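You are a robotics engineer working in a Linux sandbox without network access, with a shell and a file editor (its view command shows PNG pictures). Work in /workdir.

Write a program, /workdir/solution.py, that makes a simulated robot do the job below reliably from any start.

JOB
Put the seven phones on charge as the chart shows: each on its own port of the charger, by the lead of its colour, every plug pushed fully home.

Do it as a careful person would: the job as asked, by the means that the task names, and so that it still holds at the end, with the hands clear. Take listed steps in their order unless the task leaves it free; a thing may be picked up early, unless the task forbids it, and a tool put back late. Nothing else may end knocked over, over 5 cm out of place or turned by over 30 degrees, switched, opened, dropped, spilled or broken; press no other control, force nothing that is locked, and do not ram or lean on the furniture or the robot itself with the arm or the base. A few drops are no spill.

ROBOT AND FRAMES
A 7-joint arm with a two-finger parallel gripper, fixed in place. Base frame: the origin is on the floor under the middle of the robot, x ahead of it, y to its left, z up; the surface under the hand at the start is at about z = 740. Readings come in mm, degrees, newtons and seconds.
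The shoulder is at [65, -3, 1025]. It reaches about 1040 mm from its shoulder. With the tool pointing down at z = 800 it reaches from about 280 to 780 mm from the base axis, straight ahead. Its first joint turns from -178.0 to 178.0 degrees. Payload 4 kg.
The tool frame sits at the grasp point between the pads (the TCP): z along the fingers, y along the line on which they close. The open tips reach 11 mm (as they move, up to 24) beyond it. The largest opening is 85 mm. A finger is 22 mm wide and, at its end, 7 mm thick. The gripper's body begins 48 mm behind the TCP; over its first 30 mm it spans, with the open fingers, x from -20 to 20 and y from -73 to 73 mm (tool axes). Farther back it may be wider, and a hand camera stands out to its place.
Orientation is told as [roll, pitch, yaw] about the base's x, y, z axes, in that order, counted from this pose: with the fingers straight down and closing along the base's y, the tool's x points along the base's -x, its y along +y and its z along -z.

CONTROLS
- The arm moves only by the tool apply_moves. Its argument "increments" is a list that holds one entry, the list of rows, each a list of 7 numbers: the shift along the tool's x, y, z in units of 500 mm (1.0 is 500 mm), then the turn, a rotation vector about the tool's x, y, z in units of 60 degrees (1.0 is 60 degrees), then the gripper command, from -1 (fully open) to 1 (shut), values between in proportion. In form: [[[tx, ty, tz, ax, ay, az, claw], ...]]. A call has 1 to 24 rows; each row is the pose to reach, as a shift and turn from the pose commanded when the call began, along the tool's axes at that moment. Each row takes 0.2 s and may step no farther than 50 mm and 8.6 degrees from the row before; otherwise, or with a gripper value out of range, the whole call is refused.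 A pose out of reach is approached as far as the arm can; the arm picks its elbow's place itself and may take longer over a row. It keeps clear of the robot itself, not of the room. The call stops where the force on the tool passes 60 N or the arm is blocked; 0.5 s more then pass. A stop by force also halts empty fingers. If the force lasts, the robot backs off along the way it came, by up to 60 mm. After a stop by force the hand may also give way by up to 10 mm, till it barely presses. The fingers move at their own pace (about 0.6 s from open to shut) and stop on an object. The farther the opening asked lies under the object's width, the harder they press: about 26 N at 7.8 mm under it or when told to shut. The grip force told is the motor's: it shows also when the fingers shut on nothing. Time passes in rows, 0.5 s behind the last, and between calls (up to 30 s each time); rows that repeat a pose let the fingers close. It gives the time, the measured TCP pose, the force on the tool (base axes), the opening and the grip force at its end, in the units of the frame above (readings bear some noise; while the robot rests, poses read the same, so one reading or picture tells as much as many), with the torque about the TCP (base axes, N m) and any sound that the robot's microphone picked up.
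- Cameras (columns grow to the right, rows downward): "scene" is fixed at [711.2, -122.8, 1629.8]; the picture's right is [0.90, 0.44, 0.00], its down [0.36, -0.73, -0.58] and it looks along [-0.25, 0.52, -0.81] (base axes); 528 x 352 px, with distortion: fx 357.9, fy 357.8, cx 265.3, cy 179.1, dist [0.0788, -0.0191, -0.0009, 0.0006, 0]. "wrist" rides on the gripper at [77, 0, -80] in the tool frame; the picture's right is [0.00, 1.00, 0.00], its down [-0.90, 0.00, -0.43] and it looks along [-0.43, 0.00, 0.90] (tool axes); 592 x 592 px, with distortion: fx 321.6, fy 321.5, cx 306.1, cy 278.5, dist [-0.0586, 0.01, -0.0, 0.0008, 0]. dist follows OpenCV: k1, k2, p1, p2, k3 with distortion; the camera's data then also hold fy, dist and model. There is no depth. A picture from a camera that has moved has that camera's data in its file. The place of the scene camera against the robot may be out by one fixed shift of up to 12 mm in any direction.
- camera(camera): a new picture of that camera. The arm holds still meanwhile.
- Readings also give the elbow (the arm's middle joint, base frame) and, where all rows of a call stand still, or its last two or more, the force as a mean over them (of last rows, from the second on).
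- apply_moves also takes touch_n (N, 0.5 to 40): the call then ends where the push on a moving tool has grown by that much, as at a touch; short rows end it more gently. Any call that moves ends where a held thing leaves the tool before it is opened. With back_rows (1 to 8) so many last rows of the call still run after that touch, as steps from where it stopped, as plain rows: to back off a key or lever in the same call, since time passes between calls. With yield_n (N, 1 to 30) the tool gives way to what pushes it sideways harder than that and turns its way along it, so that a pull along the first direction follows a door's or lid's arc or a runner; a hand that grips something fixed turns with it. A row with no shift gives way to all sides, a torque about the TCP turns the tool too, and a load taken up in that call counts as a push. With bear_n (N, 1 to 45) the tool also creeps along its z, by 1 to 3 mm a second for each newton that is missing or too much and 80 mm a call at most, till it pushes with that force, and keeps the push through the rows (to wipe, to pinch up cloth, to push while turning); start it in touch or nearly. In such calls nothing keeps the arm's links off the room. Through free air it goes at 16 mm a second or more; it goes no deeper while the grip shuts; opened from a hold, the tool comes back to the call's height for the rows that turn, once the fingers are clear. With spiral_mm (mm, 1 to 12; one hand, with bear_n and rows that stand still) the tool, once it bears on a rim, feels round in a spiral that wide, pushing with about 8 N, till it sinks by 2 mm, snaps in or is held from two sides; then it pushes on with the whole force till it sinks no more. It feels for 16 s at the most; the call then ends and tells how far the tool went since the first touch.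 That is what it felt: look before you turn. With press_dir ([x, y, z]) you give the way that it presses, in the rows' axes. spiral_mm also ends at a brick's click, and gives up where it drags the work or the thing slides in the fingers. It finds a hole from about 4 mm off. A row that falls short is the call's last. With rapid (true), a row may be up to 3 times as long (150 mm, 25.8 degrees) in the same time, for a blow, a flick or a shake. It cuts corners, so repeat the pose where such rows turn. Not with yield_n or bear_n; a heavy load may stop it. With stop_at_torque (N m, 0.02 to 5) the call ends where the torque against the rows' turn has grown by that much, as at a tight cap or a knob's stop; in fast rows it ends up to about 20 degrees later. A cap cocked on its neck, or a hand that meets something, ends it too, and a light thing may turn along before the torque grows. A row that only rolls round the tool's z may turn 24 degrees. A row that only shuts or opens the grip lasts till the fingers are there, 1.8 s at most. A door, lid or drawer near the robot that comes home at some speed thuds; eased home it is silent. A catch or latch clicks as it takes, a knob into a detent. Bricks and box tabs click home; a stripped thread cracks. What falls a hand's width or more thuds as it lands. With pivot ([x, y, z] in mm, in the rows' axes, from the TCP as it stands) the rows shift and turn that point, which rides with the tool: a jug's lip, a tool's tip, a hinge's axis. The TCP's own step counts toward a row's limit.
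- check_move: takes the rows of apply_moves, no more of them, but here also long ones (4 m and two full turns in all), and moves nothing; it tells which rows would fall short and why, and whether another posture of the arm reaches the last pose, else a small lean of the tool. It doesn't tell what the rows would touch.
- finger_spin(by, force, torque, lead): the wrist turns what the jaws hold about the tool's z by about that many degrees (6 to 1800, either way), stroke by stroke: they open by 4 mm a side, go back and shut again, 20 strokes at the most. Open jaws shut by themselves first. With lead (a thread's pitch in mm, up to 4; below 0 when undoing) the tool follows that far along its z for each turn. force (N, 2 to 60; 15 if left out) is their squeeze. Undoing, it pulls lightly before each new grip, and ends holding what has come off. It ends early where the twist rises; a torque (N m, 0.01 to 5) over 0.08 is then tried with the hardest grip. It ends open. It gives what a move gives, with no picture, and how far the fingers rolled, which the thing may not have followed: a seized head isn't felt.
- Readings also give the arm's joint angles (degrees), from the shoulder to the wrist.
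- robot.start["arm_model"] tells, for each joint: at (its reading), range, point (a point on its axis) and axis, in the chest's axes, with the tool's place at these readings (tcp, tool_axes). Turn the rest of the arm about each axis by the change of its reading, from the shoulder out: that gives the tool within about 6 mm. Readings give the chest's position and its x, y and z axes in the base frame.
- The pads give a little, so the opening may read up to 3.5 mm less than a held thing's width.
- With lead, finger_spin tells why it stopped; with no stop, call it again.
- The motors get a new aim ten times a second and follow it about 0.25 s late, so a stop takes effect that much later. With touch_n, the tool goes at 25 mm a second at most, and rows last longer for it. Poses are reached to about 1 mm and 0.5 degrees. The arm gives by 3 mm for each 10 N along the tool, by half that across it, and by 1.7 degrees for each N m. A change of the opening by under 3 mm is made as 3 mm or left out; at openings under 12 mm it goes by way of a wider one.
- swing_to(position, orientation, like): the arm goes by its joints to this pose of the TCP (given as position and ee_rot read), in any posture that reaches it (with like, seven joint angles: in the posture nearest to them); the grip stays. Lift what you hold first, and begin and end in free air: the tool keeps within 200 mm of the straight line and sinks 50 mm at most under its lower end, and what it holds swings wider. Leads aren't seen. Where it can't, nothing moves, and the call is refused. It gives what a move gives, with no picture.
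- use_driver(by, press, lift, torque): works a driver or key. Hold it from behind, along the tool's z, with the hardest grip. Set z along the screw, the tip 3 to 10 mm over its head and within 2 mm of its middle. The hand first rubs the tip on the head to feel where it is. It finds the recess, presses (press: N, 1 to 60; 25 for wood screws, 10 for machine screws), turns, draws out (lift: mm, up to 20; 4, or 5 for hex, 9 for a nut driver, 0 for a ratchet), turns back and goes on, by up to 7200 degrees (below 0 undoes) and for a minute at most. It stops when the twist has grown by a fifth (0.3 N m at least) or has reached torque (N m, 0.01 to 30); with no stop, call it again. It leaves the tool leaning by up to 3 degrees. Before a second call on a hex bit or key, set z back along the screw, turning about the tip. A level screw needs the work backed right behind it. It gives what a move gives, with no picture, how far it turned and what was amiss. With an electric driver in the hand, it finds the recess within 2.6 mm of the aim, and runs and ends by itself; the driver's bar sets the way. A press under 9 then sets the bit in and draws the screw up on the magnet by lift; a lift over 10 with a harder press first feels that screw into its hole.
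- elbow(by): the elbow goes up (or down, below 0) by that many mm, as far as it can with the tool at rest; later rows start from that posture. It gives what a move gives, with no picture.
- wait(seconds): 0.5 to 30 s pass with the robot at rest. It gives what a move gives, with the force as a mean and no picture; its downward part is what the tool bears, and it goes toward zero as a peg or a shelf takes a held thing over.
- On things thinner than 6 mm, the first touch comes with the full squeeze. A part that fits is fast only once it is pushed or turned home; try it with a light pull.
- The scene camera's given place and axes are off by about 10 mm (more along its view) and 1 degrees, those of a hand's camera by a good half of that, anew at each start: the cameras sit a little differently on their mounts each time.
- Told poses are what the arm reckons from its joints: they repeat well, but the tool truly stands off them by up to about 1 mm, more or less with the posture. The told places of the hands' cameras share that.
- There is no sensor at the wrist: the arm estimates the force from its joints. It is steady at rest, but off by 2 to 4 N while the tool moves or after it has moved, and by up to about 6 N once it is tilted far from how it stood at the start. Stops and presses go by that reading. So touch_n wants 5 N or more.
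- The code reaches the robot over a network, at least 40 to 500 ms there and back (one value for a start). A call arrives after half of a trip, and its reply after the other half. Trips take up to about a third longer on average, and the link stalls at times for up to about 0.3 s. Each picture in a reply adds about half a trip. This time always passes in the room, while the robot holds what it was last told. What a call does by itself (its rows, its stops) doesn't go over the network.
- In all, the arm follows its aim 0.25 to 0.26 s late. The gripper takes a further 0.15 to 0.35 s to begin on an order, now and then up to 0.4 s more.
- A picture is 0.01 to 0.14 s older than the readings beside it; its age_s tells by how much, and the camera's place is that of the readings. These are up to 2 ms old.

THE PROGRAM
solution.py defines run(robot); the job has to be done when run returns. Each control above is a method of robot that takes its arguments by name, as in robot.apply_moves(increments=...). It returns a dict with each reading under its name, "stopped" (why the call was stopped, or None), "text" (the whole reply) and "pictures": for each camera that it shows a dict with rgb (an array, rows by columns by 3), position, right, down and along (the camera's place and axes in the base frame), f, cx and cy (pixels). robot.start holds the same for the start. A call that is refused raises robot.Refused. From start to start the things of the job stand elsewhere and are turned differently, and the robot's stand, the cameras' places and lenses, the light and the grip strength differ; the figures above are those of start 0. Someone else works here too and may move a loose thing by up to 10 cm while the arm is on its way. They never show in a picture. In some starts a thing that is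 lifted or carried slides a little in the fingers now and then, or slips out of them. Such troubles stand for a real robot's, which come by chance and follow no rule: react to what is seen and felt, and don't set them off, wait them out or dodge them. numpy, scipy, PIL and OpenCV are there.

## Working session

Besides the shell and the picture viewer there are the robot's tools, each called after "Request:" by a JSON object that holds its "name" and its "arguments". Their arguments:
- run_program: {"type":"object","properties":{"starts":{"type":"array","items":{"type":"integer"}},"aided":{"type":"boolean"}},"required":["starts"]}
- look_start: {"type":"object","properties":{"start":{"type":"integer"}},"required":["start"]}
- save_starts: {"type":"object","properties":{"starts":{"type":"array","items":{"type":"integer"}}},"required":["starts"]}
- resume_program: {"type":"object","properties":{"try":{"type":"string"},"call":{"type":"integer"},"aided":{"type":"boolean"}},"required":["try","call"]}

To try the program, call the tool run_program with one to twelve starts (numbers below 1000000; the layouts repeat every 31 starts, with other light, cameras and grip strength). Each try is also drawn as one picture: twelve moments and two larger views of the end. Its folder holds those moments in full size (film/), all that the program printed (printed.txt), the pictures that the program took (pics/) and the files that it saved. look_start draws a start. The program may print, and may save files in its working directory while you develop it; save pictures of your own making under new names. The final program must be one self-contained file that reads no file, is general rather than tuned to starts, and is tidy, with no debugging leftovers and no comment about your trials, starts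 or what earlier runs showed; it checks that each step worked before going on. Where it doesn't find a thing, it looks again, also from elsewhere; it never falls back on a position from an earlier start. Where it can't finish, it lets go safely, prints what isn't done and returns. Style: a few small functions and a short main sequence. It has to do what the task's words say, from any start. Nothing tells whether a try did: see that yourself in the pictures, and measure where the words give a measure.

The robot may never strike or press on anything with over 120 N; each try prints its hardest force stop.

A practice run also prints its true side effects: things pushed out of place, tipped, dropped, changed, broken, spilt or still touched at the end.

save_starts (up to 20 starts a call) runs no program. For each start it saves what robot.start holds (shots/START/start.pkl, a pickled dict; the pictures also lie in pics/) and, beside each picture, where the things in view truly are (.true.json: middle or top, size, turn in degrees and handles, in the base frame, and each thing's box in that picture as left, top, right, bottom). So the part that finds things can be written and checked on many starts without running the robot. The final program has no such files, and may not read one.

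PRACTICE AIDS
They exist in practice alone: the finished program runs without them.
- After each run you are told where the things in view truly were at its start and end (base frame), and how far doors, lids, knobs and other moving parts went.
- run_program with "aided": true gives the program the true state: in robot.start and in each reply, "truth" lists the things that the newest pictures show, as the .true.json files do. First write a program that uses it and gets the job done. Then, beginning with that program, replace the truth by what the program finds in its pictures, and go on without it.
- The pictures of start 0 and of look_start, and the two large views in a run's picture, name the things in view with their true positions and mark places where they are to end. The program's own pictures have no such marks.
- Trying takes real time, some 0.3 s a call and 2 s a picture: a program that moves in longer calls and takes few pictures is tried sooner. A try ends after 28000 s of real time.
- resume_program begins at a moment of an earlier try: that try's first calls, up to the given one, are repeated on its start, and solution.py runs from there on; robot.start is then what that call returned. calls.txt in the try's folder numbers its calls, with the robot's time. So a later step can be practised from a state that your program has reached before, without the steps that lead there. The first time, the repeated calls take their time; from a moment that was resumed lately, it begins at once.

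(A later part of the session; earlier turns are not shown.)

View /workdir/start0/pics/000_scene.png

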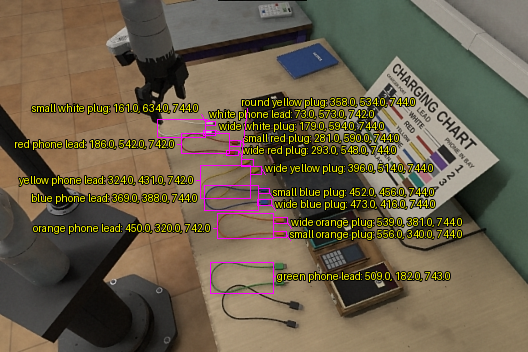

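Request:
{"name": "run_program", "arguments": {"starts": [320,321,322,323,324,325,326,327,328,329,330,331], "aided": false}}

```text
start 320: the program ran to its end; ended at 1469 s after 856 calls; force stops 0; side effects: none; picture: runs/025_start320/film.png
truly, at the start (base frame, mm): white phone lead middle [450.0, 522.0, 742.0]; wide white plug middle [549.0, 480.0, 744.0], turned -101.0 degrees; small white plug middle [557.0, 523.0, 744.0], turned -101.0 degrees; red phone lead middle [412.0, 423.0, 742.0]; wide red plug middle [513.0, 385.0, 744.0], turned -99.0 degrees; small red plug middle [519.0, 429.0, 744.0], turned -99.0 degrees; yellow phone lead middle [421.0, 324.0, 742.0]; wide yellow plug middle [521.0, 285.0, 744.0], turned -99.0 degrees; round yellow plug middle [531.0, 327.0, 744.0], turned -99.0 degrees; blue phone lead middle [461.0, 137.0, 743.0]; wide blue plug middle [564.0, 168.0, 745.0], turned -62.0 degrees; small blue plug middle [542.0, 206.0, 744.0], turned -61.0 degrees; orange phone lead middle [486.0, 80.0, 743.0]; wide orange plug middle [592.0, 89.0, 744.0], turned -94.0 degrees; small orange plug middle [587.0, 46.0, 744.0], turned -95.0 degrees; green phone lead middle [481.0, -105.0, 744.0]
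truly, at the end (base frame, mm): white phone lead middle [568.0, 377.0, 767.0]; wide white plug middle [634.0, 221.0, 777.0], turned -90.0 degrees; small white plug middle [634.0, 531.0, 777.0], turned -90.0 degrees; red phone lead middle [549.0, 322.0, 760.0]; wide red plug middle [634.0, 194.0, 777.0], turned -90.0 degrees; small red plug middle [634.0, 449.0, 777.0], turned -90.0 degrees; yellow phone lead middle [539.0, 267.0, 758.0]; wide yellow plug middle [634.0, 167.0, 777.0], turned -90.0 degrees; round yellow plug middle [638.0, 367.0, 777.0], turned -90.0 degrees; blue phone lead middle [533.0, 209.0, 758.0]; wide blue plug middle [634.0, 140.0, 777.0], turned -90.0 degrees; small blue plug middle [634.0, 285.0, 777.0], turned -90.0 degrees; orange phone lead middle [532.0, 58.0, 758.0]; wide orange plug middle [634.0, 113.0, 777.0], turned -90.0 degrees; small orange plug middle [634.0, -5.0, 777.0], turned -90.0 degrees; green phone lead middle [535.0, -2.0, 759.0]

start 321: the program ran to its end; ended at 1390 s after 741 calls; force stops 0; side effects: none; picture: runs/025_start321/film.png
truly, at the start (base frame, mm): white phone lead middle [62.0, 533.0, 742.0]; wide white plug middle [149.0, 596.0, 745.0], turned -41.0 degrees; small white plug middle [116.0, 626.0, 744.0], turned -42.0 degrees; red phone lead middle [135.0, 574.0, 742.0]; wide red plug middle [212.0, 649.0, 744.0], turned -34.0 degrees; small red plug middle [175.0, 674.0, 744.0], turned -34.0 degrees; yellow phone lead middle [176.0, 478.0, 742.0]; wide yellow plug middle [272.0, 526.0, 744.0], turned -51.0 degrees; round yellow plug middle [247.0, 563.0, 744.0], turned -51.0 degrees; blue phone lead middle [288.0, 482.0, 742.0]; wide blue plug middle [389.0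, 509.0, 744.0], turned -69.0 degrees; small blue plug middle [373.0, 551.0, 744.0], turned -70.0 degrees; orange phone lead middle [313.0, 326.0, 743.0]; wide orange plug middle [385.0, 396.0, 744.0], turned -48.0 degrees; small orange plug middle [272.0, 420.0, 748.0], turned 29.0 degrees; green phone lead middle [422.0, 312.0, 742.0]
truly, at the end (base frame, mm): white phone lead middle [241.0, 633.0, 765.0]; wide white plug middle [398.0, 569.0, 777.0], turned -45.0 degrees; small white plug middle [179.0, 789.0, 777.0], turned -45.0 degrees; red phone lead middle [271.0, 571.0, 755.0]; wide red plug middle [417.0, 550.0, 777.0], turned -45.0 degrees; small red plug middle [237.0, 725.0, 772.0], turned -29.0 degrees; yellow phone lead middle [298.0, 535.0, 758.0]; wide yellow plug middle [436.0, 531.0, 777.0], turned -45.0 degrees; round yellow plug middle [297.0, 675.0, 777.0], turned -45.0 degrees; blue phone lead middle [340.0, 486.0, 758.0]; wide blue plug middle [455.0, 512.0, 777.0], turned -45.0 degrees; small blue plug middle [353.0, 615.0, 777.0], turned -45.0 degrees; orange phone lead middle [440.0, 382.0, 758.0]; wide orange plug middle [474.0, 493.0, 777.0], turned -45.0 degrees; small orange plug middle [558.0, 410.0, 777.0], turned -45.0 degrees; green phone lead middle [486.0, 342.0, 758.0]

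start 322: the program ran to its end; ended at 1708 s after 939 calls; force stops 0; side effects: none; picture: runs/025_start322/film.png
truly, at the start (base frame, mm): white phone lead middle [135.0, 592.0, 742.0]; wide white plug middle [177.0, 690.0, 744.0], turned -11.0 degrees; small white plug middle [134.0, 699.0, 744.0], turned -11.0 degrees; red phone lead middle [178.0, 455.0, 743.0]; wide red plug middle [223.0, 552.0, 745.0], turned -13.0 degrees; small red plug middle [181.0, 562.0, 744.0], turned -13.0 degrees; yellow phone lead middle [229.0, 483.0, 743.0]; wide yellow plug middle [318.0, 543.0, 744.0], turned -44.0 degrees; round yellow plug middle [289.0, 577.0, 744.0], turned -44.0 degrees; blue phone lead middle [304.0, 365.0, 742.0]; wide blue plug middle [402.0, 411.0, 744.0], turned -53.0 degrees; small blue plug middle [375.0, 446.0, 744.0], turned -53.0 degrees; orange phone lead middle [407.0, 368.0, 742.0]; wide orange plug middle [477.0, 455.0, 744.0], turned -61.0 degrees; small orange plug middle [498.0, 416.0, 744.0], turned -61.0 degrees; green phone lead middle [494.0, 229.0, 743.0]
truly, at the end (base frame, mm): white phone lead middle [277.0, 598.0, 766.0]; wide white plug middle [433.0, 534.0, 777.0], turned -45.0 degrees; small white plug middle [214.0, 753.0, 777.0], turned -45.0 degrees; red phone lead middle [307.0, 544.0, 760.0]; wide red plug middle [452.0, 515.0, 777.0], turned -45.0 degrees; small red plug middle [272.0, 696.0, 777.0], turned -45.0 degrees; yellow phone lead middle [334.0, 499.0, 758.0]; wide yellow plug middle [471.0, 496.0, 777.0], turned -45.0 degrees; round yellow plug middle [333.0, 640.0, 777.0], turned -45.0 degrees; blue phone lead middle [371.0, 454.0, 758.0]; wide blue plug middle [491.0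, 477.0, 777.0], turned -45.0 degrees; small blue plug middle [388.0, 579.0, 777.0], turned -45.0 degrees; orange phone lead middle [483.0, 340.0, 758.0]; wide orange plug middle [510.0, 458.0, 777.0], turned -45.0 degrees; small orange plug middle [593.0, 375.0, 777.0], turned -45.0 degrees; green phone lead middle [521.0, 306.0, 759.0]

start 323: the program ran to its end; ended at 2050 s after 1138 calls; force stops 0; side effects: none; picture: runs/025_start323/film.png
truly, at the start (base frame, mm): white phone lead middle [34.0, 634.0, 742.0]; wide white plug middle [125.0, 691.0, 744.0], turned -46.0 degrees; small white plug middle [95.0, 722.0, 744.0], turned -46.0 degrees; red phone lead middle [117.0, 426.0, 743.0]; wide red plug middle [156.0, 525.0, 745.0], turned -9.0 degrees; small red plug middle [113.0, 534.0, 744.0], turned -10.0 degrees; yellow phone lead middle [173.0, 468.0, 744.0]; wide yellow plug middle [240.0, 540.0, 744.0], turned -37.0 degrees; round yellow plug middle [207.0, 569.0, 744.0], turned -37.0 degrees; blue phone lead middle [319.0, 371.0, 743.0]; wide blue plug middle [381.0, 462.0, 744.0], turned -23.0 degrees; small blue plug middle [338.0, 473.0, 744.0], turned -22.0 degrees; orange phone lead middle [287.0, 313.0, 743.0]; wide orange plug middle [388.0, 399.0, 745.0], turned -63.0 degrees; small orange plug middle [386.0, 245.0, 744.0], turned -111.0 degrees; green phone lead middle [445.0, 223.0, 743.0]
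truly, at the end (base frame, mm): white phone lead middle [206.0, 598.0, 766.0]; wide white plug middle [362.0, 534.0, 777.0], turned -45.0 degrees; small white plug middle [143.0, 753.0, 777.0], turned -45.0 degrees; red phone lead middle [232.0, 546.0, 759.0]; wide red plug middle [382.0, 515.0, 777.0], turned -45.0 degrees; small red plug middle [201.0, 696.0, 777.0], turned -44.0 degrees; yellow phone lead middle [272.0, 499.0, 759.0]; wide yellow plug middle [401.0, 496.0, 777.0], turned -45.0 degrees; round yellow plug middle [263.0, 639.0, 777.0], turned -45.0 degrees; blue phone lead middle [300.0, 454.0, 758.0]; wide blue plug middle [420.0, 477.0, 777.0], turned -45.0 degrees; small blue plug middle [317.0, 579.0, 777.0], turned -45.0 degrees; orange phone lead middle [405.0, 347.0, 758.0]; wide orange plug middle [439.0, 458.0, 777.0], turned -45.0 degrees; small orange plug middle [523.0, 374.0, 777.0], turned -45.0 degrees; green phone lead middle [450.0, 307.0, 759.0]

start 324: the program ran to its end; ended at 1173 s after 767 calls; force stops 0; side effects: none; picture: runs/025_start324/film.png
truly, at the start (base frame, mm): white phone lead middle [464.0, 399.0, 743.0]; wide white plug middle [558.0, 446.0, 745.0], turned -50.0 degrees; small white plug middle [533.0, 483.0, 744.0], turned -51.0 degrees; red phone lead middle [515.0, 384.0, 743.0]; wide red plug middle [610.0, 335.0, 744.0], turned -106.0 degrees; small red plug middle [623.0, 377.0, 744.0], turned -107.0 degrees; yellow phone lead middle [496.0, 230.0, 742.0]; wide yellow plug middle [613.0, 235.0, 744.0], turned -81.0 degrees; round yellow plug middle [585.0, 277.0, 744.0], turned -81.0 degrees; blue phone lead middle [491.0, 179.0, 744.0]; wide blue plug middle [586.0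, 144.0, 744.0], turned -102.0 degrees; small blue plug middle [600.0, 170.0, 744.0], turned -100.0 degrees; orange phone lead middle [455.0, 56.0, 742.0]; wide orange plug middle [562.0, 67.0, 744.0], turned -96.0 degrees; small orange plug middle [557.0, 23.0, 744.0], turned -96.0 degrees; green phone lead middle [518.0, -118.0, 742.0]
truly, at the end (base frame, mm): white phone lead middle [618.0, 327.0, 766.0]; wide white plug middle [684.0, 171.0, 777.0], turned -90.0 degrees; small white plug middle [684.0, 481.0, 777.0], turned -89.0 degrees; red phone lead middle [599.0, 272.0, 760.0]; wide red plug middle [684.0, 144.0, 777.0], turned -90.0 degrees; small red plug middle [684.0, 400.0, 777.0], turned -90.0 degrees; yellow phone lead middle [589.0, 218.0, 758.0]; wide yellow plug middle [684.0, 117.0, 777.0], turned -90.0 degrees; round yellow plug middle [688.0, 317.0, 777.0], turned -90.0 degrees; blue phone lead middle [583.0, 159.0, 758.0]; wide blue plug middle [684.0, 90.0, 777.0], turned -90.0 degrees; small blue plug middle [684.0, 236.0, 777.0], turned -90.0 degrees; orange phone lead middle [582.0, 10.0, 758.0]; wide orange plug middle [684.0, 63.0, 777.0], turned -90.0 degrees; small orange plug middle [684.0, -55.0, 777.0], turned -90.0 degrees; green phone lead middle [586.0, -43.0, 759.0]

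start 325: the program ran to its end; ended at 873 s after 571 calls; force stops 0; side effects: none; picture: runs/025_start325/film.png
truly, at the start (base frame, mm): white phone lead middle [53.0, 612.0, 742.0]; wide white plug middle [129.0, 688.0, 744.0], turned -33.0 degrees; small white plug middle [92.0, 712.0, 744.0], turned -33.0 degrees; red phone lead middle [169.0, 494.0, 742.0]; wide red plug middle [268.0, 542.0, 744.0], turned -51.0 degrees; small red plug middle [238.0, 573.0, 744.0], turned -48.0 degrees; yellow phone lead middle [182.0, 366.0, 744.0]; wide yellow plug middle [264.0, 439.0, 745.0], turned -40.0 degrees; round yellow plug middle [235.0, 457.0, 748.0], turned -47.0 degrees; blue phone lead middle [241.0, 423.0, 742.0]; wide blue plug middle [325.0, 490.0, 744.0], turned -40.0 degrees; small blue plug middle [292.0, 518.0, 744.0], turned -40.0 degrees; orange phone lead middle [386.0, 252.0, 742.0]; wide orange plug middle [412.0, 357.0, 744.0], turned -26.0 degrees; small orange plug middle [451.0, 337.0, 744.0], turned -26.0 degrees; green phone lead middle [475.0, 210.0, 742.0]
truly, at the end (base frame, mm): white phone lead middle [206.0, 598.0, 767.0]; wide white plug middle [363.0, 534.0, 777.0], turned -45.0 degrees; small white plug middle [143.0, 754.0, 777.0], turned -45.0 degrees; red phone lead middle [232.0, 545.0, 760.0]; wide red plug middle [382.0, 515.0, 777.0], turned -45.0 degrees; small red plug middle [202.0, 695.0, 777.0], turned -45.0 degrees; yellow phone lead middle [263.0, 499.0, 758.0]; wide yellow plug middle [401.0, 496.0, 777.0], turned -45.0 degrees; round yellow plug middle [262.0, 640.0, 777.0], turned -45.0 degrees; blue phone lead middle [300.0, 454.0, 758.0]; wide blue plug middle [420.0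, 477.0, 777.0], turned -45.0 degrees; small blue plug middle [317.0, 580.0, 777.0], turned -45.0 degrees; orange phone lead middle [405.0, 347.0, 759.0]; wide orange plug middle [439.0, 458.0, 777.0], turned -45.0 degrees; small orange plug middle [523.0, 374.0, 777.0], turned -45.0 degrees; green phone lead middle [450.0, 307.0, 759.0]

start 326: the program ran to its end; ended at 1259 s after 755 calls; force stops 0; side effects: none; picture: runs/025_start326/film.png
truly, at the start (base frame, mm): white phone lead middle [7.0, 504.0, 741.0]; wide white plug middle [99.0, 558.0, 744.0], turned -48.0 degrees; small white plug middle [70.0, 590.0, 744.0], turned -48.0 degrees; red phone lead middle [176.0, 521.0, 742.0]; wide red plug middle [216.0, 630.0, 744.0], turned -16.0 degrees; small red plug middle [180.0, 618.0, 744.0], turned -12.0 degrees; yellow phone lead middle [206.0, 383.0, 742.0]; wide yellow plug middle [305.0, 465.0, 744.0], turned -49.0 degrees; round yellow plug middle [245.0, 457.0, 744.0], turned -52.0 degrees; blue phone lead middle [343.0, 338.0, 742.0]; wide blue plug middle [420.0, 413.0, 744.0], turned -33.0 degrees; small blue plug middle [383.0, 437.0, 744.0], turned -33.0 degrees; orange phone lead middle [349.0, 214.0, 743.0]; wide orange plug middle [407.0, 332.0, 744.0], turned -34.0 degrees; small orange plug middle [420.0, 259.0, 744.0], turned -28.0 degrees; green phone lead middle [419.0, 165.0, 743.0]
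truly, at the end (base frame, mm): white phone lead middle [241.0, 562.0, 767.0]; wide white plug middle [398.0, 499.0, 777.0], turned -45.0 degrees; small white plug middle [179.0, 718.0, 777.0], turned -45.0 degrees; red phone lead middle [267.0, 510.0, 760.0]; wide red plug middle [417.0, 480.0, 777.0], turned -45.0 degrees; small red plug middle [237.0, 660.0, 777.0], turned -45.0 degrees; yellow phone lead middle [298.0, 464.0, 758.0]; wide yellow plug middle [436.0, 461.0, 777.0], turned -45.0 degrees; round yellow plug middle [298.0, 604.0, 777.0], turned -45.0 degrees; blue phone lead middle [335.0, 419.0, 757.0]; wide blue plug middle [455.0, 441.0, 777.0], turned -45.0 degrees; small blue plug middle [353.0, 544.0, 777.0], turned -45.0 degrees; orange phone lead middle [441.0, 312.0, 758.0]; wide orange plug middle [474.0, 422.0, 777.0], turned -45.0 degrees; small orange plug middle [558.0, 339.0, 777.0], turned -45.0 degrees; green phone lead middle [485.0, 272.0, 759.0]

start 327: the program ran to its end; ended at 1509 s after 909 calls; force stops 0; side effects: none; picture: runs/025_start327/film.png
truly, at the start (base frame, mm): white phone lead middle [-41.0, 659.0, 742.0]; wide white plug middle [66.0, 672.0, 744.0], turned -71.0 degrees; small white plug middle [51.0, 714.0, 744.0], turned -71.0 degrees; red phone lead middle [69.0, 602.0, 742.0]; wide red plug middle [174.0, 620.0, 744.0], turned -68.0 degrees; small red plug middle [158.0, 661.0, 744.0], turned -68.0 degrees; yellow phone lead middle [183.0, 497.0, 742.0]; wide yellow plug middle [255.0, 577.0, 744.0], turned -30.0 degrees; round yellow plug middle [218.0, 602.0, 744.0], turned -30.0 degrees; blue phone lead middle [260.0, 395.0, 743.0]; wide blue plug middle [345.0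, 462.0, 744.0], turned -40.0 degrees; small blue plug middle [311.0, 490.0, 744.0], turned -40.0 degrees; orange phone lead middle [290.0, 331.0, 743.0]; wide orange plug middle [381.0, 386.0, 745.0], turned -70.0 degrees; small orange plug middle [397.0, 345.0, 744.0], turned -71.0 degrees; green phone lead middle [384.0, 265.0, 743.0]
truly, at the end (base frame, mm): white phone lead middle [171.0, 632.0, 766.0]; wide white plug middle [327.0, 569.0, 777.0], turned -45.0 degrees; small white plug middle [108.0, 788.0, 777.0], turned -43.0 degrees; red phone lead middle [196.0, 580.0, 760.0]; wide red plug middle [346.0, 550.0, 777.0], turned -45.0 degrees; small red plug middle [166.0, 731.0, 777.0], turned -45.0 degrees; yellow phone lead middle [228.0, 534.0, 758.0]; wide yellow plug middle [365.0, 531.0, 777.0], turned -45.0 degrees; round yellow plug middle [227.0, 675.0, 777.0], turned -44.0 degrees; blue phone lead middle [264.0, 490.0, 757.0]; wide blue plug middle [384.0, 512.0, 777.0], turned -45.0 degrees; small blue plug middle [282.0, 615.0, 777.0], turned -45.0 degrees; orange phone lead middle [371.0, 381.0, 758.0]; wide orange plug middle [404.0, 493.0, 777.0], turned -45.0 degrees; small orange plug middle [487.0, 410.0, 777.0], turned -46.0 degrees; green phone lead middle [415.0, 342.0, 759.0]

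start 328: the program ran to its end; ended at 1193 s after 730 calls; force stops 0; side effects: none; picture: runs/025_start328/film.png
truly, at the start (base frame, mm): white phone lead middle [530.0, 539.0, 742.0]; wide white plug middle [630.0, 498.0, 744.0], turned -100.0 degrees; small white plug middle [638.0, 542.0, 744.0], turned -100.0 degrees; red phone lead middle [510.0, 395.0, 742.0]; wide red plug middle [595.0, 328.0, 744.0], turned -116.0 degrees; small red plug middle [614.0, 367.0, 744.0], turned -116.0 degrees; yellow phone lead middle [459.0, 241.0, 742.0]; wide yellow plug middle [550.0, 183.0, 744.0], turned -111.0 degrees; round yellow plug middle [569.0, 222.0, 744.0], turned -111.0 degrees; blue phone lead middle [565.0, 148.0, 742.0]; wide blue plug middle [641.0, 187.0, 744.0], turned -86.0 degrees; small blue plug middle [638.0, 231.0, 744.0], turned -86.0 degrees; orange phone lead middle [505.0, 7.0, 742.0]; wide orange plug middle [601.0, 55.0, 744.0], turned -76.0 degrees; small orange plug middle [612.0, 12.0, 744.0], turned -76.0 degrees; green phone lead middle [526.0, -178.0, 743.0]
truly, at the end (base frame, mm): white phone lead middle [618.0, 326.0, 766.0]; wide white plug middle [684.0, 171.0, 777.0], turned -90.0 degrees; red phone lead middle [599.0, 272.0, 760.0]; wide red plug middle [684.0, 144.0, 777.0], turned -90.0 degrees; yellow phone lead middle [589.0, 216.0, 758.0]; wide yellow plug middle [684.0, 117.0, 777.0], turned -90.0 degrees; blue phone lead middle [592.0, 136.0, 759.0]; wide blue plug middle [684.0, 90.0, 777.0], turned -90.0 degrees; small blue plug middle [684.0, 236.0, 777.0], turned -90.0 degrees; orange phone lead middle [582.0, 9.0, 758.0]; wide orange plug middle [684.0, 63.0, 777.0], turned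 -90.0 degrees; small orange plug middle [684.0, -55.0, 777.0], turned -90.0 degrees; green phone lead middle [585.0, -51.0, 759.0]; wide green plug middle [684.0, 36.0, 777.0], turned -90.0 degrees; round green plug middle [688.0, -137.0, 777.0], turned -90.0 degrees; black phone lead middle [593.0, -106.0, 761.0]

start 329: the program ran to its end; ended at 1151 s after 737 calls; force stops 0; side effects: none; picture: runs/025_start329/film.png
truly, at the start (base frame, mm): white phone lead middle [337.0, 465.0, 742.0]; wide white plug middle [437.0, 467.0, 744.0], turned -76.0 degrees; small white plug middle [442.0, 502.0, 744.0], turned -73.0 degrees; red phone lead middle [439.0, 389.0, 742.0]; wide red plug middle [546.0, 377.0, 744.0], turned -85.0 degrees; small red plug middle [542.0, 420.0, 744.0], turned -83.0 degrees; yellow phone lead middle [426.0, 293.0, 742.0]; wide yellow plug middle [526.0, 254.0, 744.0], turned -99.0 degrees; round yellow plug middle [537.0, 297.0, 744.0], turned -99.0 degrees; blue phone lead middle [400.0, 156.0, 742.0]; wide blue plug middle [503.0, 128.0, 744.0], turned -93.0 degrees; small blue plug middle [506.0, 172.0, 744.0], turned -93.0 degrees; orange phone lead middle [431.0, -71.0, 743.0]; wide orange plug middle [532.0, -40.0, 744.0], turned -82.0 degrees; small orange plug middle [538.0, -84.0, 744.0], turned -82.0 degrees; green phone lead middle [334.0, -43.0, 742.0]
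truly, at the end (base frame, mm): white phone lead middle [518.0, 326.0, 767.0]; wide white plug middle [584.0, 171.0, 777.0], turned -90.0 degrees; small white plug middle [584.0, 480.0, 777.0], turned -90.0 degrees; red phone lead middle [499.0, 272.0, 760.0]; wide red plug middle [584.0, 144.0, 777.0], turned -90.0 degrees; small red plug middle [584.0, 399.0, 777.0], turned -90.0 degrees; yellow phone lead middle [489.0, 217.0, 758.0]; wide yellow plug middle [584.0, 117.0, 777.0], turned -90.0 degrees; round yellow plug middle [588.0, 317.0, 777.0], turned -90.0 degrees; blue phone lead middle [483.0, 158.0, 758.0]; wide blue plug middle [584.0, 90.0, 777.0], turned -90.0 degrees; small blue plug middle [584.0, 235.0, 777.0], turned -90.0 degrees; orange phone lead middle [482.0, 11.0, 758.0]; wide orange plug middle [584.0, 63.0, 777.0], turned -90.0 degrees; small orange plug middle [584.0, -56.0, 777.0], turned -90.0 degrees; green phone lead middle [485.0, -52.0, 758.0]

start 330: the program ran to its end; ended at 1270 s after 642 calls; force stops 0; side effects: none; picture: runs/025_start330/film.png
truly, at the start (base frame, mm): white phone lead middle [-21.0, 769.0, 742.0]; wide white plug middle [86.0, 764.0, 744.0], turned -80.0 degrees; small white plug middle [79.0, 808.0, 744.0], turned -80.0 degrees; red phone lead middle [80.0, 594.0, 742.0]; wide red plug middle [187.0, 602.0, 744.0], turned -74.0 degrees; small red plug middle [174.0, 644.0, 744.0], turned -74.0 degrees; yellow phone lead middle [184.0, 499.0, 742.0]; wide yellow plug middle [284.0, 539.0, 744.0], turned -56.0 degrees; round yellow plug middle [262.0, 577.0, 744.0], turned -56.0 degrees; blue phone lead middle [283.0, 391.0, 742.0]; wide blue plug middle [387.0, 418.0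, 744.0], turned -64.0 degrees; small blue plug middle [368.0, 457.0, 744.0], turned -64.0 degrees; orange phone lead middle [292.0, 278.0, 742.0]; wide orange plug middle [345.0, 371.0, 744.0], turned -42.0 degrees; small orange plug middle [378.0, 342.0, 744.0], turned -42.0 degrees; green phone lead middle [422.0, 273.0, 742.0]
truly, at the end (base frame, mm): white phone lead middle [206.0, 598.0, 767.0]; wide white plug middle [363.0, 534.0, 777.0], turned -45.0 degrees; red phone lead middle [231.0, 546.0, 760.0]; wide red plug middle [382.0, 515.0, 777.0], turned -45.0 degrees; yellow phone lead middle [263.0, 499.0, 758.0]; wide yellow plug middle [401.0, 496.0, 777.0], turned -45.0 degrees; round yellow plug middle [262.0, 640.0, 777.0], turned -45.0 degrees; blue phone lead middle [300.0, 454.0, 758.0]; wide blue plug middle [420.0, 477.0, 777.0], turned -45.0 degrees; small blue plug middle [317.0, 580.0, 777.0], turned -45.0 degrees; orange phone lead middle [405.0, 347.0, 759.0]; wide orange plug middle [439.0, 458.0, 777.0], turned -45.0 degrees; small orange plug middle [523.0, 374.0, 777.0], turned -45.0 degrees; green phone lead middle [451.0, 307.0, 759.0]; wide green plug middle [458.0, 439.0, 777.0], turned -45.0 degrees; round green plug middle [583.0, 319.0, 777.0], turned -45.0 degrees

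start 331: the program ran to its end; ended at 1160 s after 741 calls; force stops 0; side effects: none; picture: runs/025_start331/film.png
truly, at the start (base frame, mm): white phone lead middle [-14.0, 631.0, 742.0]; wide white plug middle [94.0, 638.0, 744.0], turned -74.0 degrees; small white plug middle [82.0, 680.0, 744.0], turned -74.0 degrees; red phone lead middle [107.0, 480.0, 742.0]; wide red plug middle [214.0, 494.0, 744.0], turned -70.0 degrees; small red plug middle [199.0, 536.0, 744.0], turned -70.0 degrees; yellow phone lead middle [186.0, 343.0, 742.0]; wide yellow plug middle [278.0, 398.0, 744.0], turned -47.0 degrees; round yellow plug middle [251.0, 433.0, 744.0], turned -47.0 degrees; blue phone lead middle [285.0, 348.0, 742.0]; wide blue plug middle [361.0, 416.0, 744.0], turned -49.0 degrees; small blue plug middle [332.0, 449.0, 744.0], turned -49.0 degrees; orange phone lead middle [385.0, 226.0, 743.0]; wide orange plug middle [416.0, 337.0, 744.0], turned -21.0 degrees; small orange plug middle [451.0, 302.0, 744.0], turned -26.0 degrees; green phone lead middle [411.0, 139.0, 743.0]
truly, at the end (base frame, mm): white phone lead middle [206.0, 525.0, 766.0]; wide white plug middle [363.0, 463.0, 777.0], turned -45.0 degrees; small white plug middle [143.0, 682.0, 777.0], turned -42.0 degrees; red phone lead middle [232.0, 474.0, 760.0]; wide red plug middle [382.0, 444.0, 777.0], turned -45.0 degrees; small red plug middle [202.0, 625.0, 777.0], turned -45.0 degrees; yellow phone lead middle [263.0, 428.0, 758.0]; wide yellow plug middle [401.0, 425.0, 777.0], turned -45.0 degrees; round yellow plug middle [262.0, 569.0, 777.0], turned -45.0 degrees; blue phone lead middle [309.0, 377.0, 758.0]; wide blue plug middle [420.0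, 406.0, 777.0], turned -45.0 degrees; small blue plug middle [318.0, 509.0, 777.0], turned -45.0 degrees; orange phone lead middle [405.0, 276.0, 758.0]; wide orange plug middle [439.0, 387.0, 777.0], turned -45.0 degrees; small orange plug middle [523.0, 303.0, 777.0], turned -45.0 degrees; green phone lead middle [450.0, 236.0, 759.0]
```

```bash
cd /workdir && for d in runs/025_*; do echo "$d: [$(cat $d/printed.txt 2>/dev/null)] pics $(ls $d/pics | grep -c png)"; done; ls runs/025_start321; ls runs/025_start321/pics | tail -20; tail -5 runs/025_start321/calls.txt | cut -c1-300
```

```text
runs/025_start320: [] pics 157
runs/025_start321: [] pics 165
runs/025_start322: [] pics 158
runs/025_start323: [] pics 215
runs/025_start324: [] pics 135
runs/025_start325: [] pics 106
runs/025_start326: [] pics 132
runs/025_start327: [] pics 158
runs/025_start328: [] pics 127
runs/025_start329: [] pics 130
runs/025_start330: [] pics 115
runs/025_start331: [] pics 126
calls.txt
film
film.png
pics
printed.txt
solution.py
749_wrist.json
749_wrist.png
760_wrist.json
760_wrist.png
769_wrist.json
769_wrist.png
771_wrist.json
771_wrist.png
783_wrist.json
783_wrist.png
793_wrist.json
793_wrist.png
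795_wrist.json
795_wrist.png
797_wrist.json
797_wrist.png
799_wrist.json
799_wrist.png
801_wrist.json
801_wrist.png
737 1384.2 s camera
738 1386.2 s apply_moves
739 1386.7 s camera
740 1389.6 s apply_moves
741 1390.0 s camera
```

View /workdir/runs/025_start321/film.png

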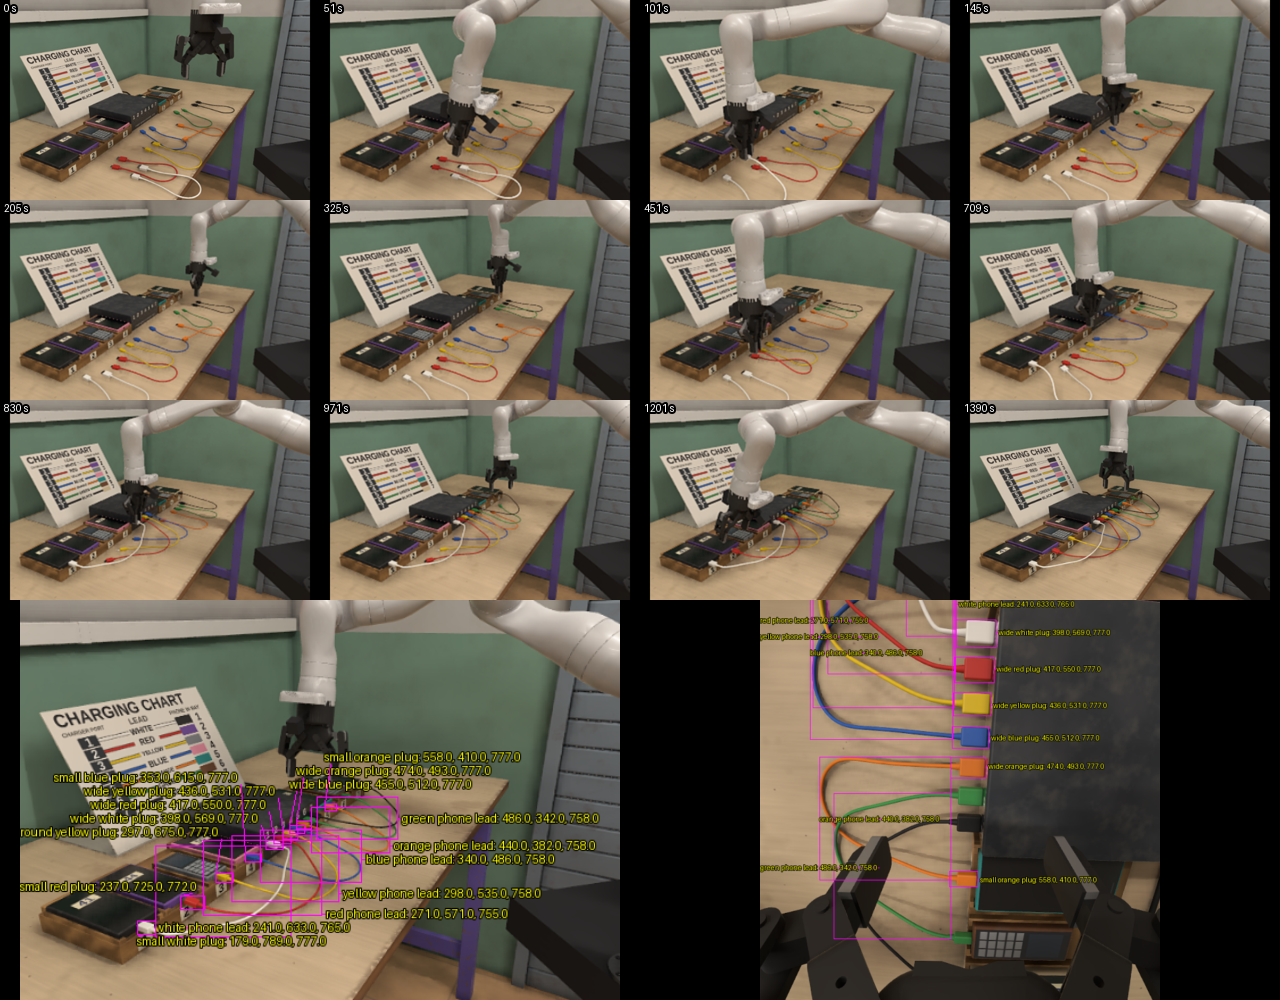

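```bash
cd /workdir && cat mv.py; cat lib.py | head -60; ls runs/025_start321/pics/*.png | tail -30 | xargs -n1 basename | tr '\n' ' '; cat parts/dev.py
```

```text
import sys
from uv import *
# python mv.py "12:10=[1,2] 12:12=[3]" "kw"
ims=[];kw=eval('dict(%s)'%(sys.argv[2] if len(sys.argv)>2 else 'S=0.66')); cols=kw.pop('cols',4)
for part in sys.argv[1].split():
    r,ids=part.split('='); V=views(rundir(r))
    ims+=[show(V[i],label=f"{r} P{i}",**kw) for i in eval(ids) if i<len(V)]
tile(ims,cols)
import glob,pickle,json,types,sys
exec(''.join(open(f'/workdir/parts/{f}.py').read() for f in ('base','calib','plugs','job')))
from uv import *
_NOTE={}
def log(*a): pass
np.set_printoptions(precision=2,suppress=True,linewidth=200)
_C={}
def load(r):
    if r not in _C:
        VV=views(rundir(r)); n=VV[-1]['note']; _C[r]=(VV,n['station'],n['mount'])
    return _C[r]
def view(r,k):
    VV,st,m=load(r); return View(VV[k]['pic'],m),st
708_wrist.png 710_wrist.png 712_wrist.png 714_wrist.png 716_wrist.png 718_wrist.png 720_wrist.png 722_wrist.png 724_wrist.png 726_wrist.png 728_wrist.png 731_wrist.png 733_wrist.png 735_wrist.png 737_wrist.png 739_wrist.png 741_wrist.png 743_wrist.png 745_wrist.png 747_wrist.png 749_wrist.png 760_wrist.png 769_wrist.png 771_wrist.png 783_wrist.png 793_wrist.png 795_wrist.png 797_wrist.png 799_wrist.png 801_wrist.png 

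import pickle as _pk, time as _tm
LIMIT=1700
class _Stop(Exception): pass
class _Spy:
    def __init__(s, robot):
        s.r=robot; s.start=robot.start; s.Refused=robot.Refused; s.last=robot.start; s.n=0; s.k=0; s.tag=''
    def apply_moves(s, **kw):
        if s.n>LIMIT: raise _Stop()
        r=s.r.apply_moves(**kw); s.last=r; s.n+=1
        skip=('t:','position','ee_rot','wrist_','grip','joint','elbow','chest')
        ex=[l for l in r['text'].split('\n') if l.strip() and not l.startswith(skip)]
        open('moves.txt','a').write(f"{s.n} t{r['t']} n{len(kw['increments'][0])} {r['position']} {r['ee_rot']} F{r['wrist_force']} T{r['wrist_torque']} w{r['gripper_width']} g{r['grip_force']} J{r['joint angles']} {ex} { {k:v for k,v in kw.items() if k!='increments'} }\n")
        return r
    def camera(s, camera):
        r=s.r.camera(camera=camera); s.n+=1
        import inspect
        tag='/'.join(f.function for f in inspect.stack()[1:5][::-1] if f.function not in ('look','run','_run'))
        p=dict(r['pictures'][camera]); p['rgb']=cv2.imencode('.png',p['rgb'])[1].tobytes()
        _pk.dump(dict(k=s.k,call=s.n,tag=tag,pic=p,last={k:v for k,v in s.last.items() if k not in('pictures','arm_model')},truth=r.get('truth'),note=dict(_NOTE)),open('views.pkl','ab'))
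        open('moves.txt','a').write(f"{s.n} PIC {s.k} {tag}\n"); s.k+=1
        return r
    def __getattr__(s, name):
        f=getattr(s.r,name)
        def g(**kw):
            r=f(**kw); s.n+=1; open('moves.txt','a').write(f"{s.n} {name} {r['text'][:400]!r}\n"); return r
        return g
_NOTE={}
_run=run
def run(robot):
    np.set_printoptions(precision=2,suppress=True,linewidth=200)
    try: (_run if robot.start['t']<1 else _resume)(_Spy(robot))
    except _Stop: print('call limit')
def log(*a): open("log.txt","a").write(" ".join(map(str,a))+"\n"); open('moves.txt','a').write('# '+' '.join(map(str,a))+'\n')

def _resume(robot):
    arm = Arm(robot)
    arm.move([*arm.at[:2], TABLE + 150], opening=85)
    station, views = find_station(arm)
    job = Job(arm, station, {}, set())
    _NOTE.update(station=station, mount=arm.mount)
    check_sockets(job)
    survey(job)
    plug_in(job)
    check_sockets(job)
```

```bash
cd /workdir && tail -130 runs/025_start321/calls.txt | awk '{printf "%s %s %s | ", $1,$2,$4} END {print ""}'; cat runs/025_start321/pics/793_wrist.json | head -c 800
```

```text
612 1152.0 camera | 613 1154.3 apply_moves | 614 1154.7 camera | 615 1158.0 apply_moves | 616 1158.4 camera | 617 1161.1 apply_moves | 618 1161.5 camera | 619 1170.1 apply_moves | 620 1170.5 camera | 621 1172.8 apply_moves | 622 1173.2 camera | 623 1175.8 apply_moves | 624 1176.2 camera | 625 1178.7 apply_moves | 626 1179.1 camera | 627 1184.5 apply_moves | 628 1184.9 camera | 629 1188.2 apply_moves | 630 1188.6 camera | 631 1191.1 apply_moves | 632 1191.5 camera | 633 1193.8 apply_moves | 634 1194.2 camera | 635 1200.5 apply_moves | 636 1200.9 camera | 637 1203.5 apply_moves | 638 1203.9 camera | 639 1206.3 apply_moves | 640 1206.8 camera | 641 1210.0 apply_moves | 642 1210.4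 camera | 643 1212.9 apply_moves | 644 1213.3 camera | 645 1221.0 apply_moves | 646 1221.5 camera | 647 1223.8 apply_moves | 648 1224.2 camera | 649 1226.7 apply_moves | 650 1227.1 camera | 651 1229.6 apply_moves | 652 1230.0 camera | 653 1234.5 apply_moves | 654 1234.9 camera | 655 1237.4 apply_moves | 656 1237.8 camera | 657 1240.3 apply_moves | 658 1240.7 camera | 659 1243.2 apply_moves | 660 1243.6 camera | 661 1249.6 apply_moves | 662 1250.0 camera | 663 1253.3 apply_moves | 664 1253.7 camera | 665 1256.1 apply_moves | 666 1256.5 camera | 667 1259.2 apply_moves | 668 1259.6 camera | 669 1262.3 apply_moves | 670 1262.7 camera | 671 1270.2 apply_moves | 672 1270.6 camera | 673 1273.0 apply_moves | 674 1273.5 camera | 675 1276.0 apply_moves | 676 1276.4 camera | 677 1279.0 apply_moves | 678 1279.4 camera | 679 1284.0 apply_moves | 680 1284.4 camera | 681 1287.7 apply_moves | 682 1288.1 camera | 683 1290.6 apply_moves | 684 1291.0 camera | 685 1293.3 apply_moves | 686 1293.7 camera | 687 1299.4 apply_moves | 688 1299.8 camera | 689 1301.7 apply_moves | 690 1302.1 camera | 691 1305.4 apply_moves | 692 1306.7 apply_moves | 693 1309.0 apply_moves | 694 1310.5 apply_moves | 695 1312.0 apply_moves | 696 1313.1 apply_moves | 697 1315.2 apply_moves | 698 1316.9 apply_moves | 699 1319.0 apply_moves | 700 1320.9 apply_moves | 701 1321.3 camera | 702 1323.4 apply_moves | 703 1326.9 apply_moves | 704 1330.4 apply_moves | 705 1331.9 apply_moves | 706 1333.6 apply_moves | 707 1335.3 apply_moves | 708 1337.4 apply_moves | 709 1337.8 camera | 710 1340.0 apply_moves | 711 1340.3 camera | 712 1343.4 apply_moves | 713 1344.7 apply_moves | 714 1347.0 apply_moves | 715 1348.3 apply_moves | 716 1349.8 apply_moves | 717 1351.1 apply_moves | 718 1352.2 apply_moves | 719 1354.3 apply_moves | 720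 1356.0 apply_moves | 721 1357.7 apply_moves | 722 1359.6 apply_moves | 723 1360.0 camera | 724 1362.1 apply_moves | 725 1363.2 apply_moves | 726 1364.3 apply_moves | 727 1367.8 apply_moves | 728 1370.5 apply_moves | 729 1371.8 apply_moves | 730 1373.5 apply_moves | 731 1375.2 apply_moves | 732 1377.5 apply_moves | 733 1377.8 camera | 734 1380.1 apply_moves | 735 1380.5 camera | 736 1383.8 apply_moves | 737 1384.2 camera | 738 1386.2 apply_moves | 739 1386.7 camera | 740 1389.6 apply_moves | 741 1390.0 camera | 
{"position": [169.1, 652.7, 930.2], "right": [-0.914, 0.4058, 0.0034], "down": [0.3113, 0.696, 0.6471], "along": [0.2602, 0.5925, -0.7624], "f": 321.6, "cx": 306.1, "cy": 278.5, "fy": 321.5, "dist": [-0.0586, 0.01, -0.0, 0.0008, 0], "model": "radial", "age_s": 0.107}
```

```bash
cd /workdir && cat > pv.py <<'EOF'
import sys,glob,cv2,numpy as np
# python pv.py 025_start321 "[ids]" cols scale [crop]
d=sys.argv[1]; fs=sorted(glob.glob(f'runs/{d}/pics/*_wrist.png'),key=lambda f:int(f.split('/')[-1].split('_')[0]))
ids=eval(sys.argv[2]); cols=int(sys.argv[3]); S=float(sys.argv[4]); crop=eval(sys.argv[5]) if len(sys.argv)>5 else None
ims=[]
for i in ids:
    im=cv2.imread(fs[i])
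    if crop: im=im[crop[1]:crop[3],crop[0]:crop[2]]
    im=cv2.resize(im,None,fx=S,fy=S,interpolation=cv2.INTER_AREA if S<1 else cv2.INTER_CUBIC)
    cv2.putText(im,f"{i%len(fs)}:{fs[i].split('/')[-1][:3]}",(3,14),0,0.5,(0,255,255),1); ims.append(im)
while len(ims)%cols: ims.append(ims[0]*0)
cv2.imwrite('v/a.png',np.vstack([np.hstack(ims[k:k+cols]) for k in range(0,len(ims),cols)]))
EOF
python pv.py 025_start321 "range(-60,0,1)" 10 0.3 "(0,0,592,450)"
```

```text
(no output)
```

View /workdir/v/a.png

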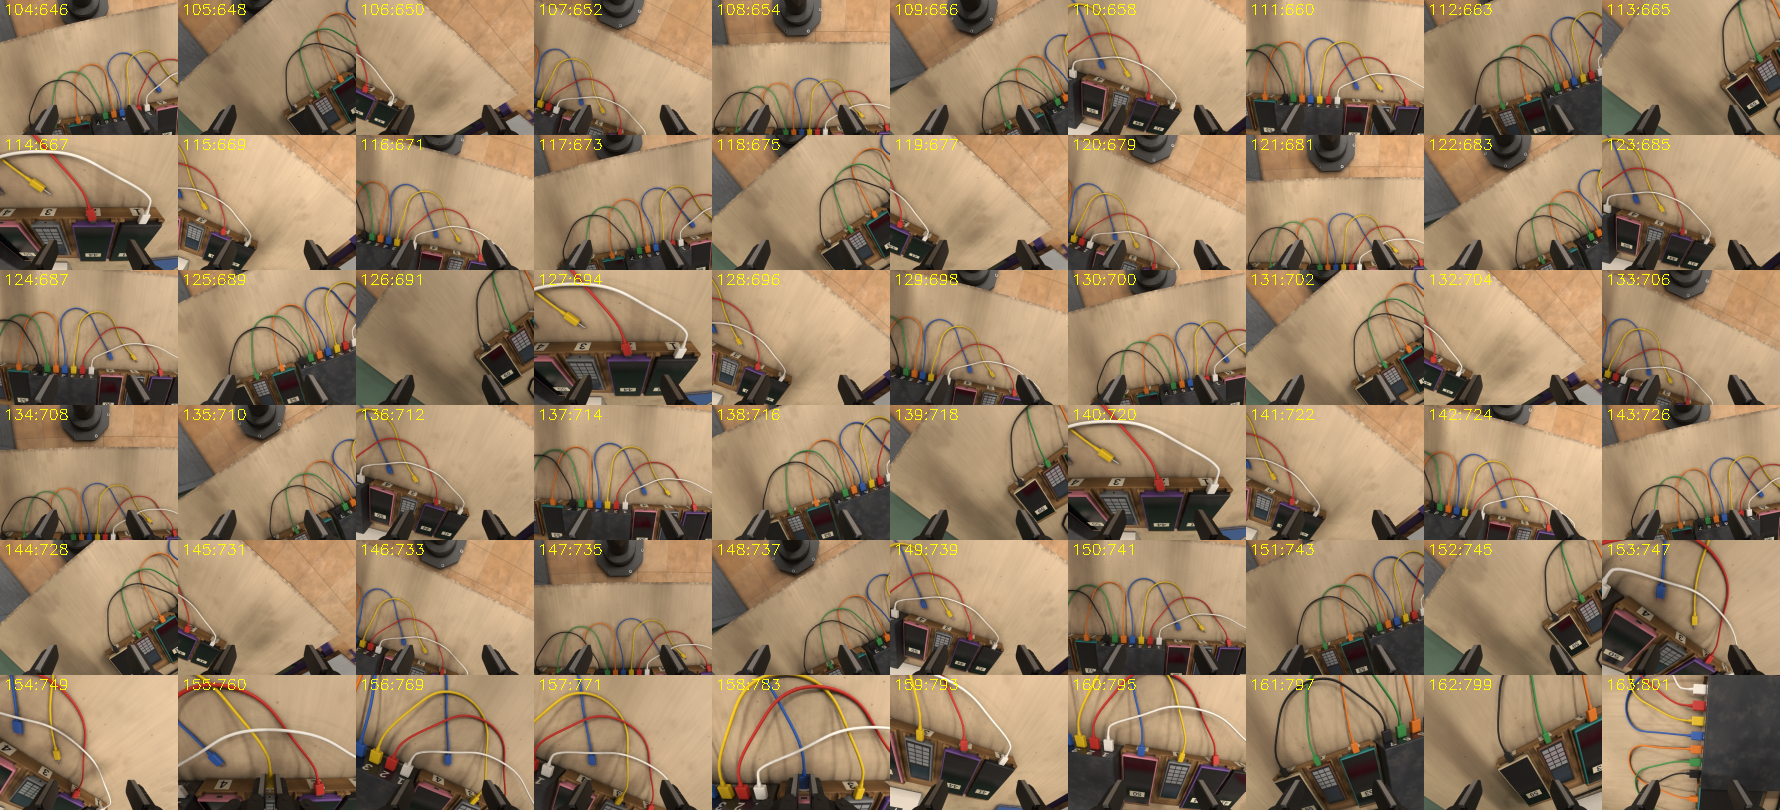

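```bash
cd /workdir && python pv.py 025_start321 "list(range(92,103))+[159]" 4 0.7 "(0,0,592,500)"; sed -n '560,612p' runs/025_start321/calls.txt | awk '{printf "%s %s %s | ", $1,$2,$4} END {print ""}'
```

```text
560 1057.8 apply_moves | 561 1058.2 camera | 562 1061.1 apply_moves | 563 1062.5 apply_moves | 564 1064.7 apply_moves | 565 1066.4 apply_moves | 566 1068.1 apply_moves | 567 1069.2 apply_moves | 568 1070.3 apply_moves | 569 1071.5 apply_moves | 570 1073.5 apply_moves | 571 1075.2 apply_moves | 572 1077.8 apply_moves | 573 1079.7 apply_moves | 574 1080.1 camera | 575 1082.2 apply_moves | 576 1083.3 apply_moves | 577 1084.4 apply_moves | 578 1087.9 apply_moves | 579 1090.7 apply_moves | 580 1091.8 apply_moves | 581 1093.9 apply_moves | 582 1095.6 apply_moves | 583 1097.5 apply_moves | 584 1097.9 camera | 585 1100.4 apply_moves | 586 1100.8 camera | 587 1103.3 apply_moves | 588 1103.7 camera | 589 1106.3 apply_moves | 590 1106.8 camera | 591 1109.3 apply_moves | 592 1109.7 camera | 593 1117.8 apply_moves | 594 1118.2 camera | 595 1120.5 apply_moves | 596 1120.9 camera | 597 1123.5 apply_moves | 598 1123.9 camera | 599 1126.4 apply_moves | 600 1126.8 camera | 601 1132.3 apply_moves | 602 1132.7 camera | 603 1136.0 apply_moves | 604 1136.4 camera | 605 1139.0 apply_moves | 606 1139.4 camera | 607 1141.8 apply_moves | 608 1142.2 camera | 609 1148.4 apply_moves | 610 1148.8 camera | 611 1151.6 apply_moves | 612 1152.0 camera | 
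```

View /workdir/v/a.png

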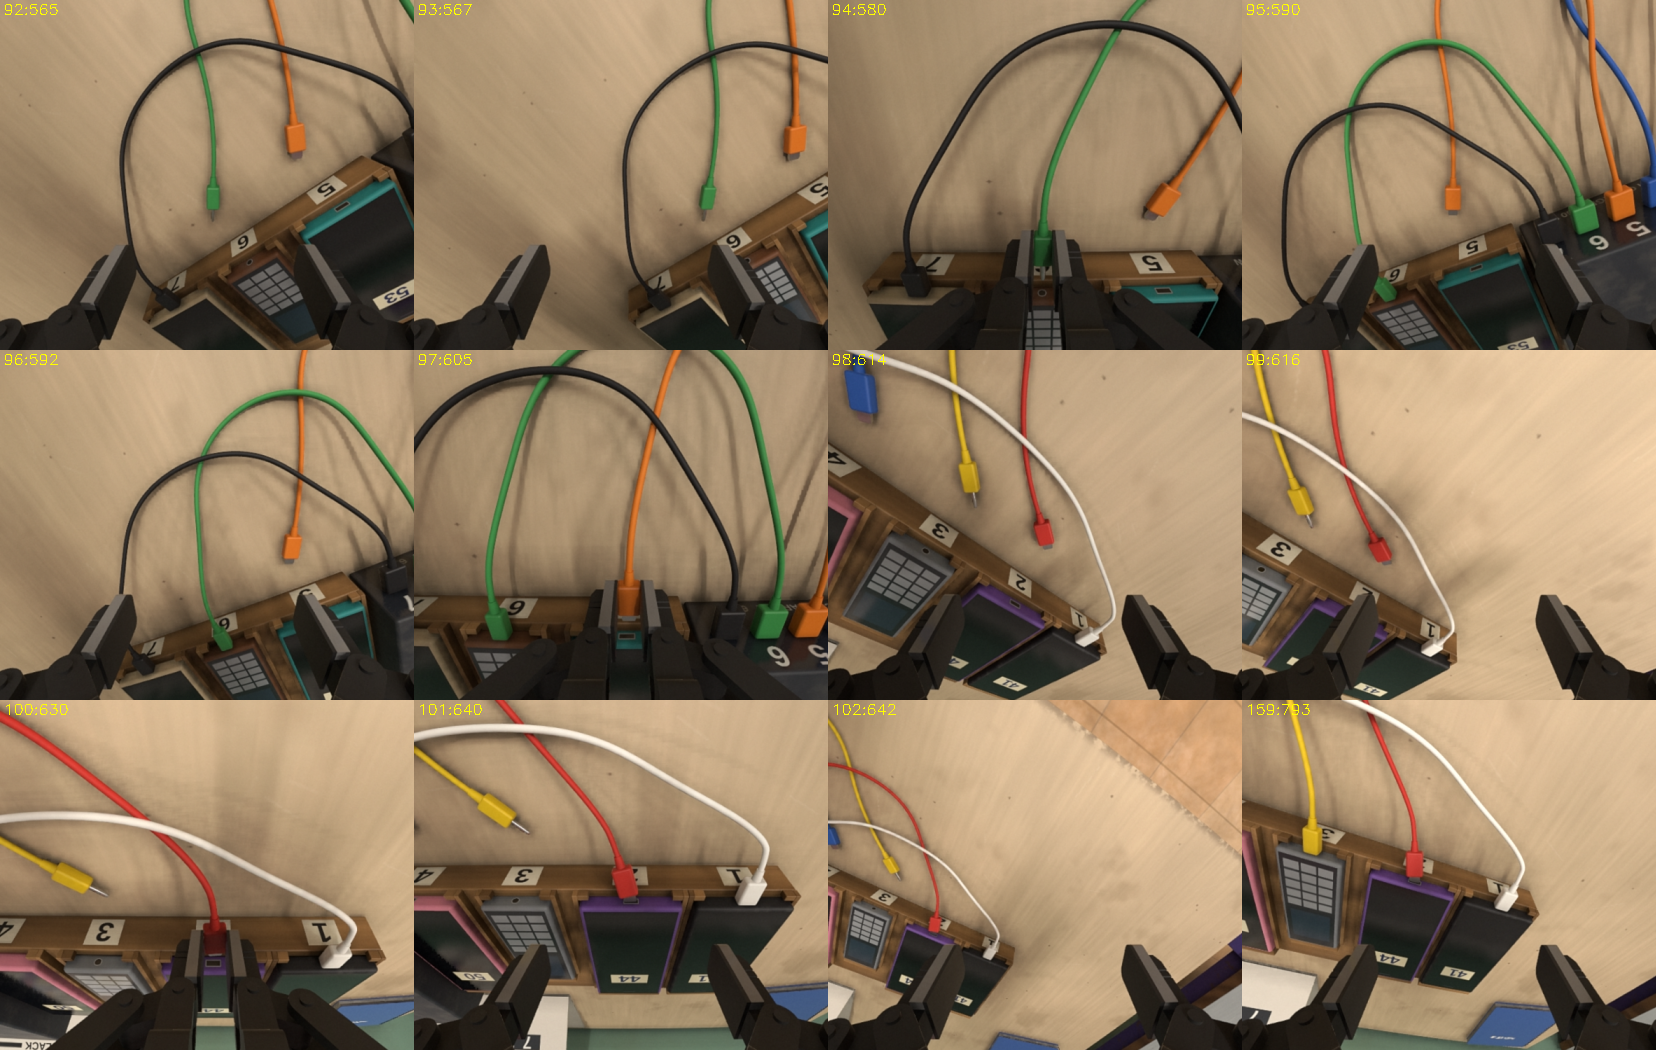

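```bash
cd /workdir && python - <<'EOF'
import cv2,numpy as np
d='runs/025_start321/pics/'
C={'614':(309,262),'616':(197,283),'630':(306,345),'640':(303,262),'793':(245,235),'605':(306,360),'783':(306,345),'760':(306,345)}
ims=[]
for k,(x,y) in C.items():
    im=cv2.imread(d+k+'_wrist.png')[y-50:y+50,x-50:x+50]
    im=cv2.resize(im,None,fx=4,fy=4,interpolation=cv2.INTER_CUBIC); cv2.putText(im,k,(3,14),0,0.5,(0,255,255),1); ims.append(im)
cv2.imwrite('v/a.png',np.vstack([np.hstack(ims[:4]),np.hstack(ims[4:])]))
EOF
```

```text
(no output)
```

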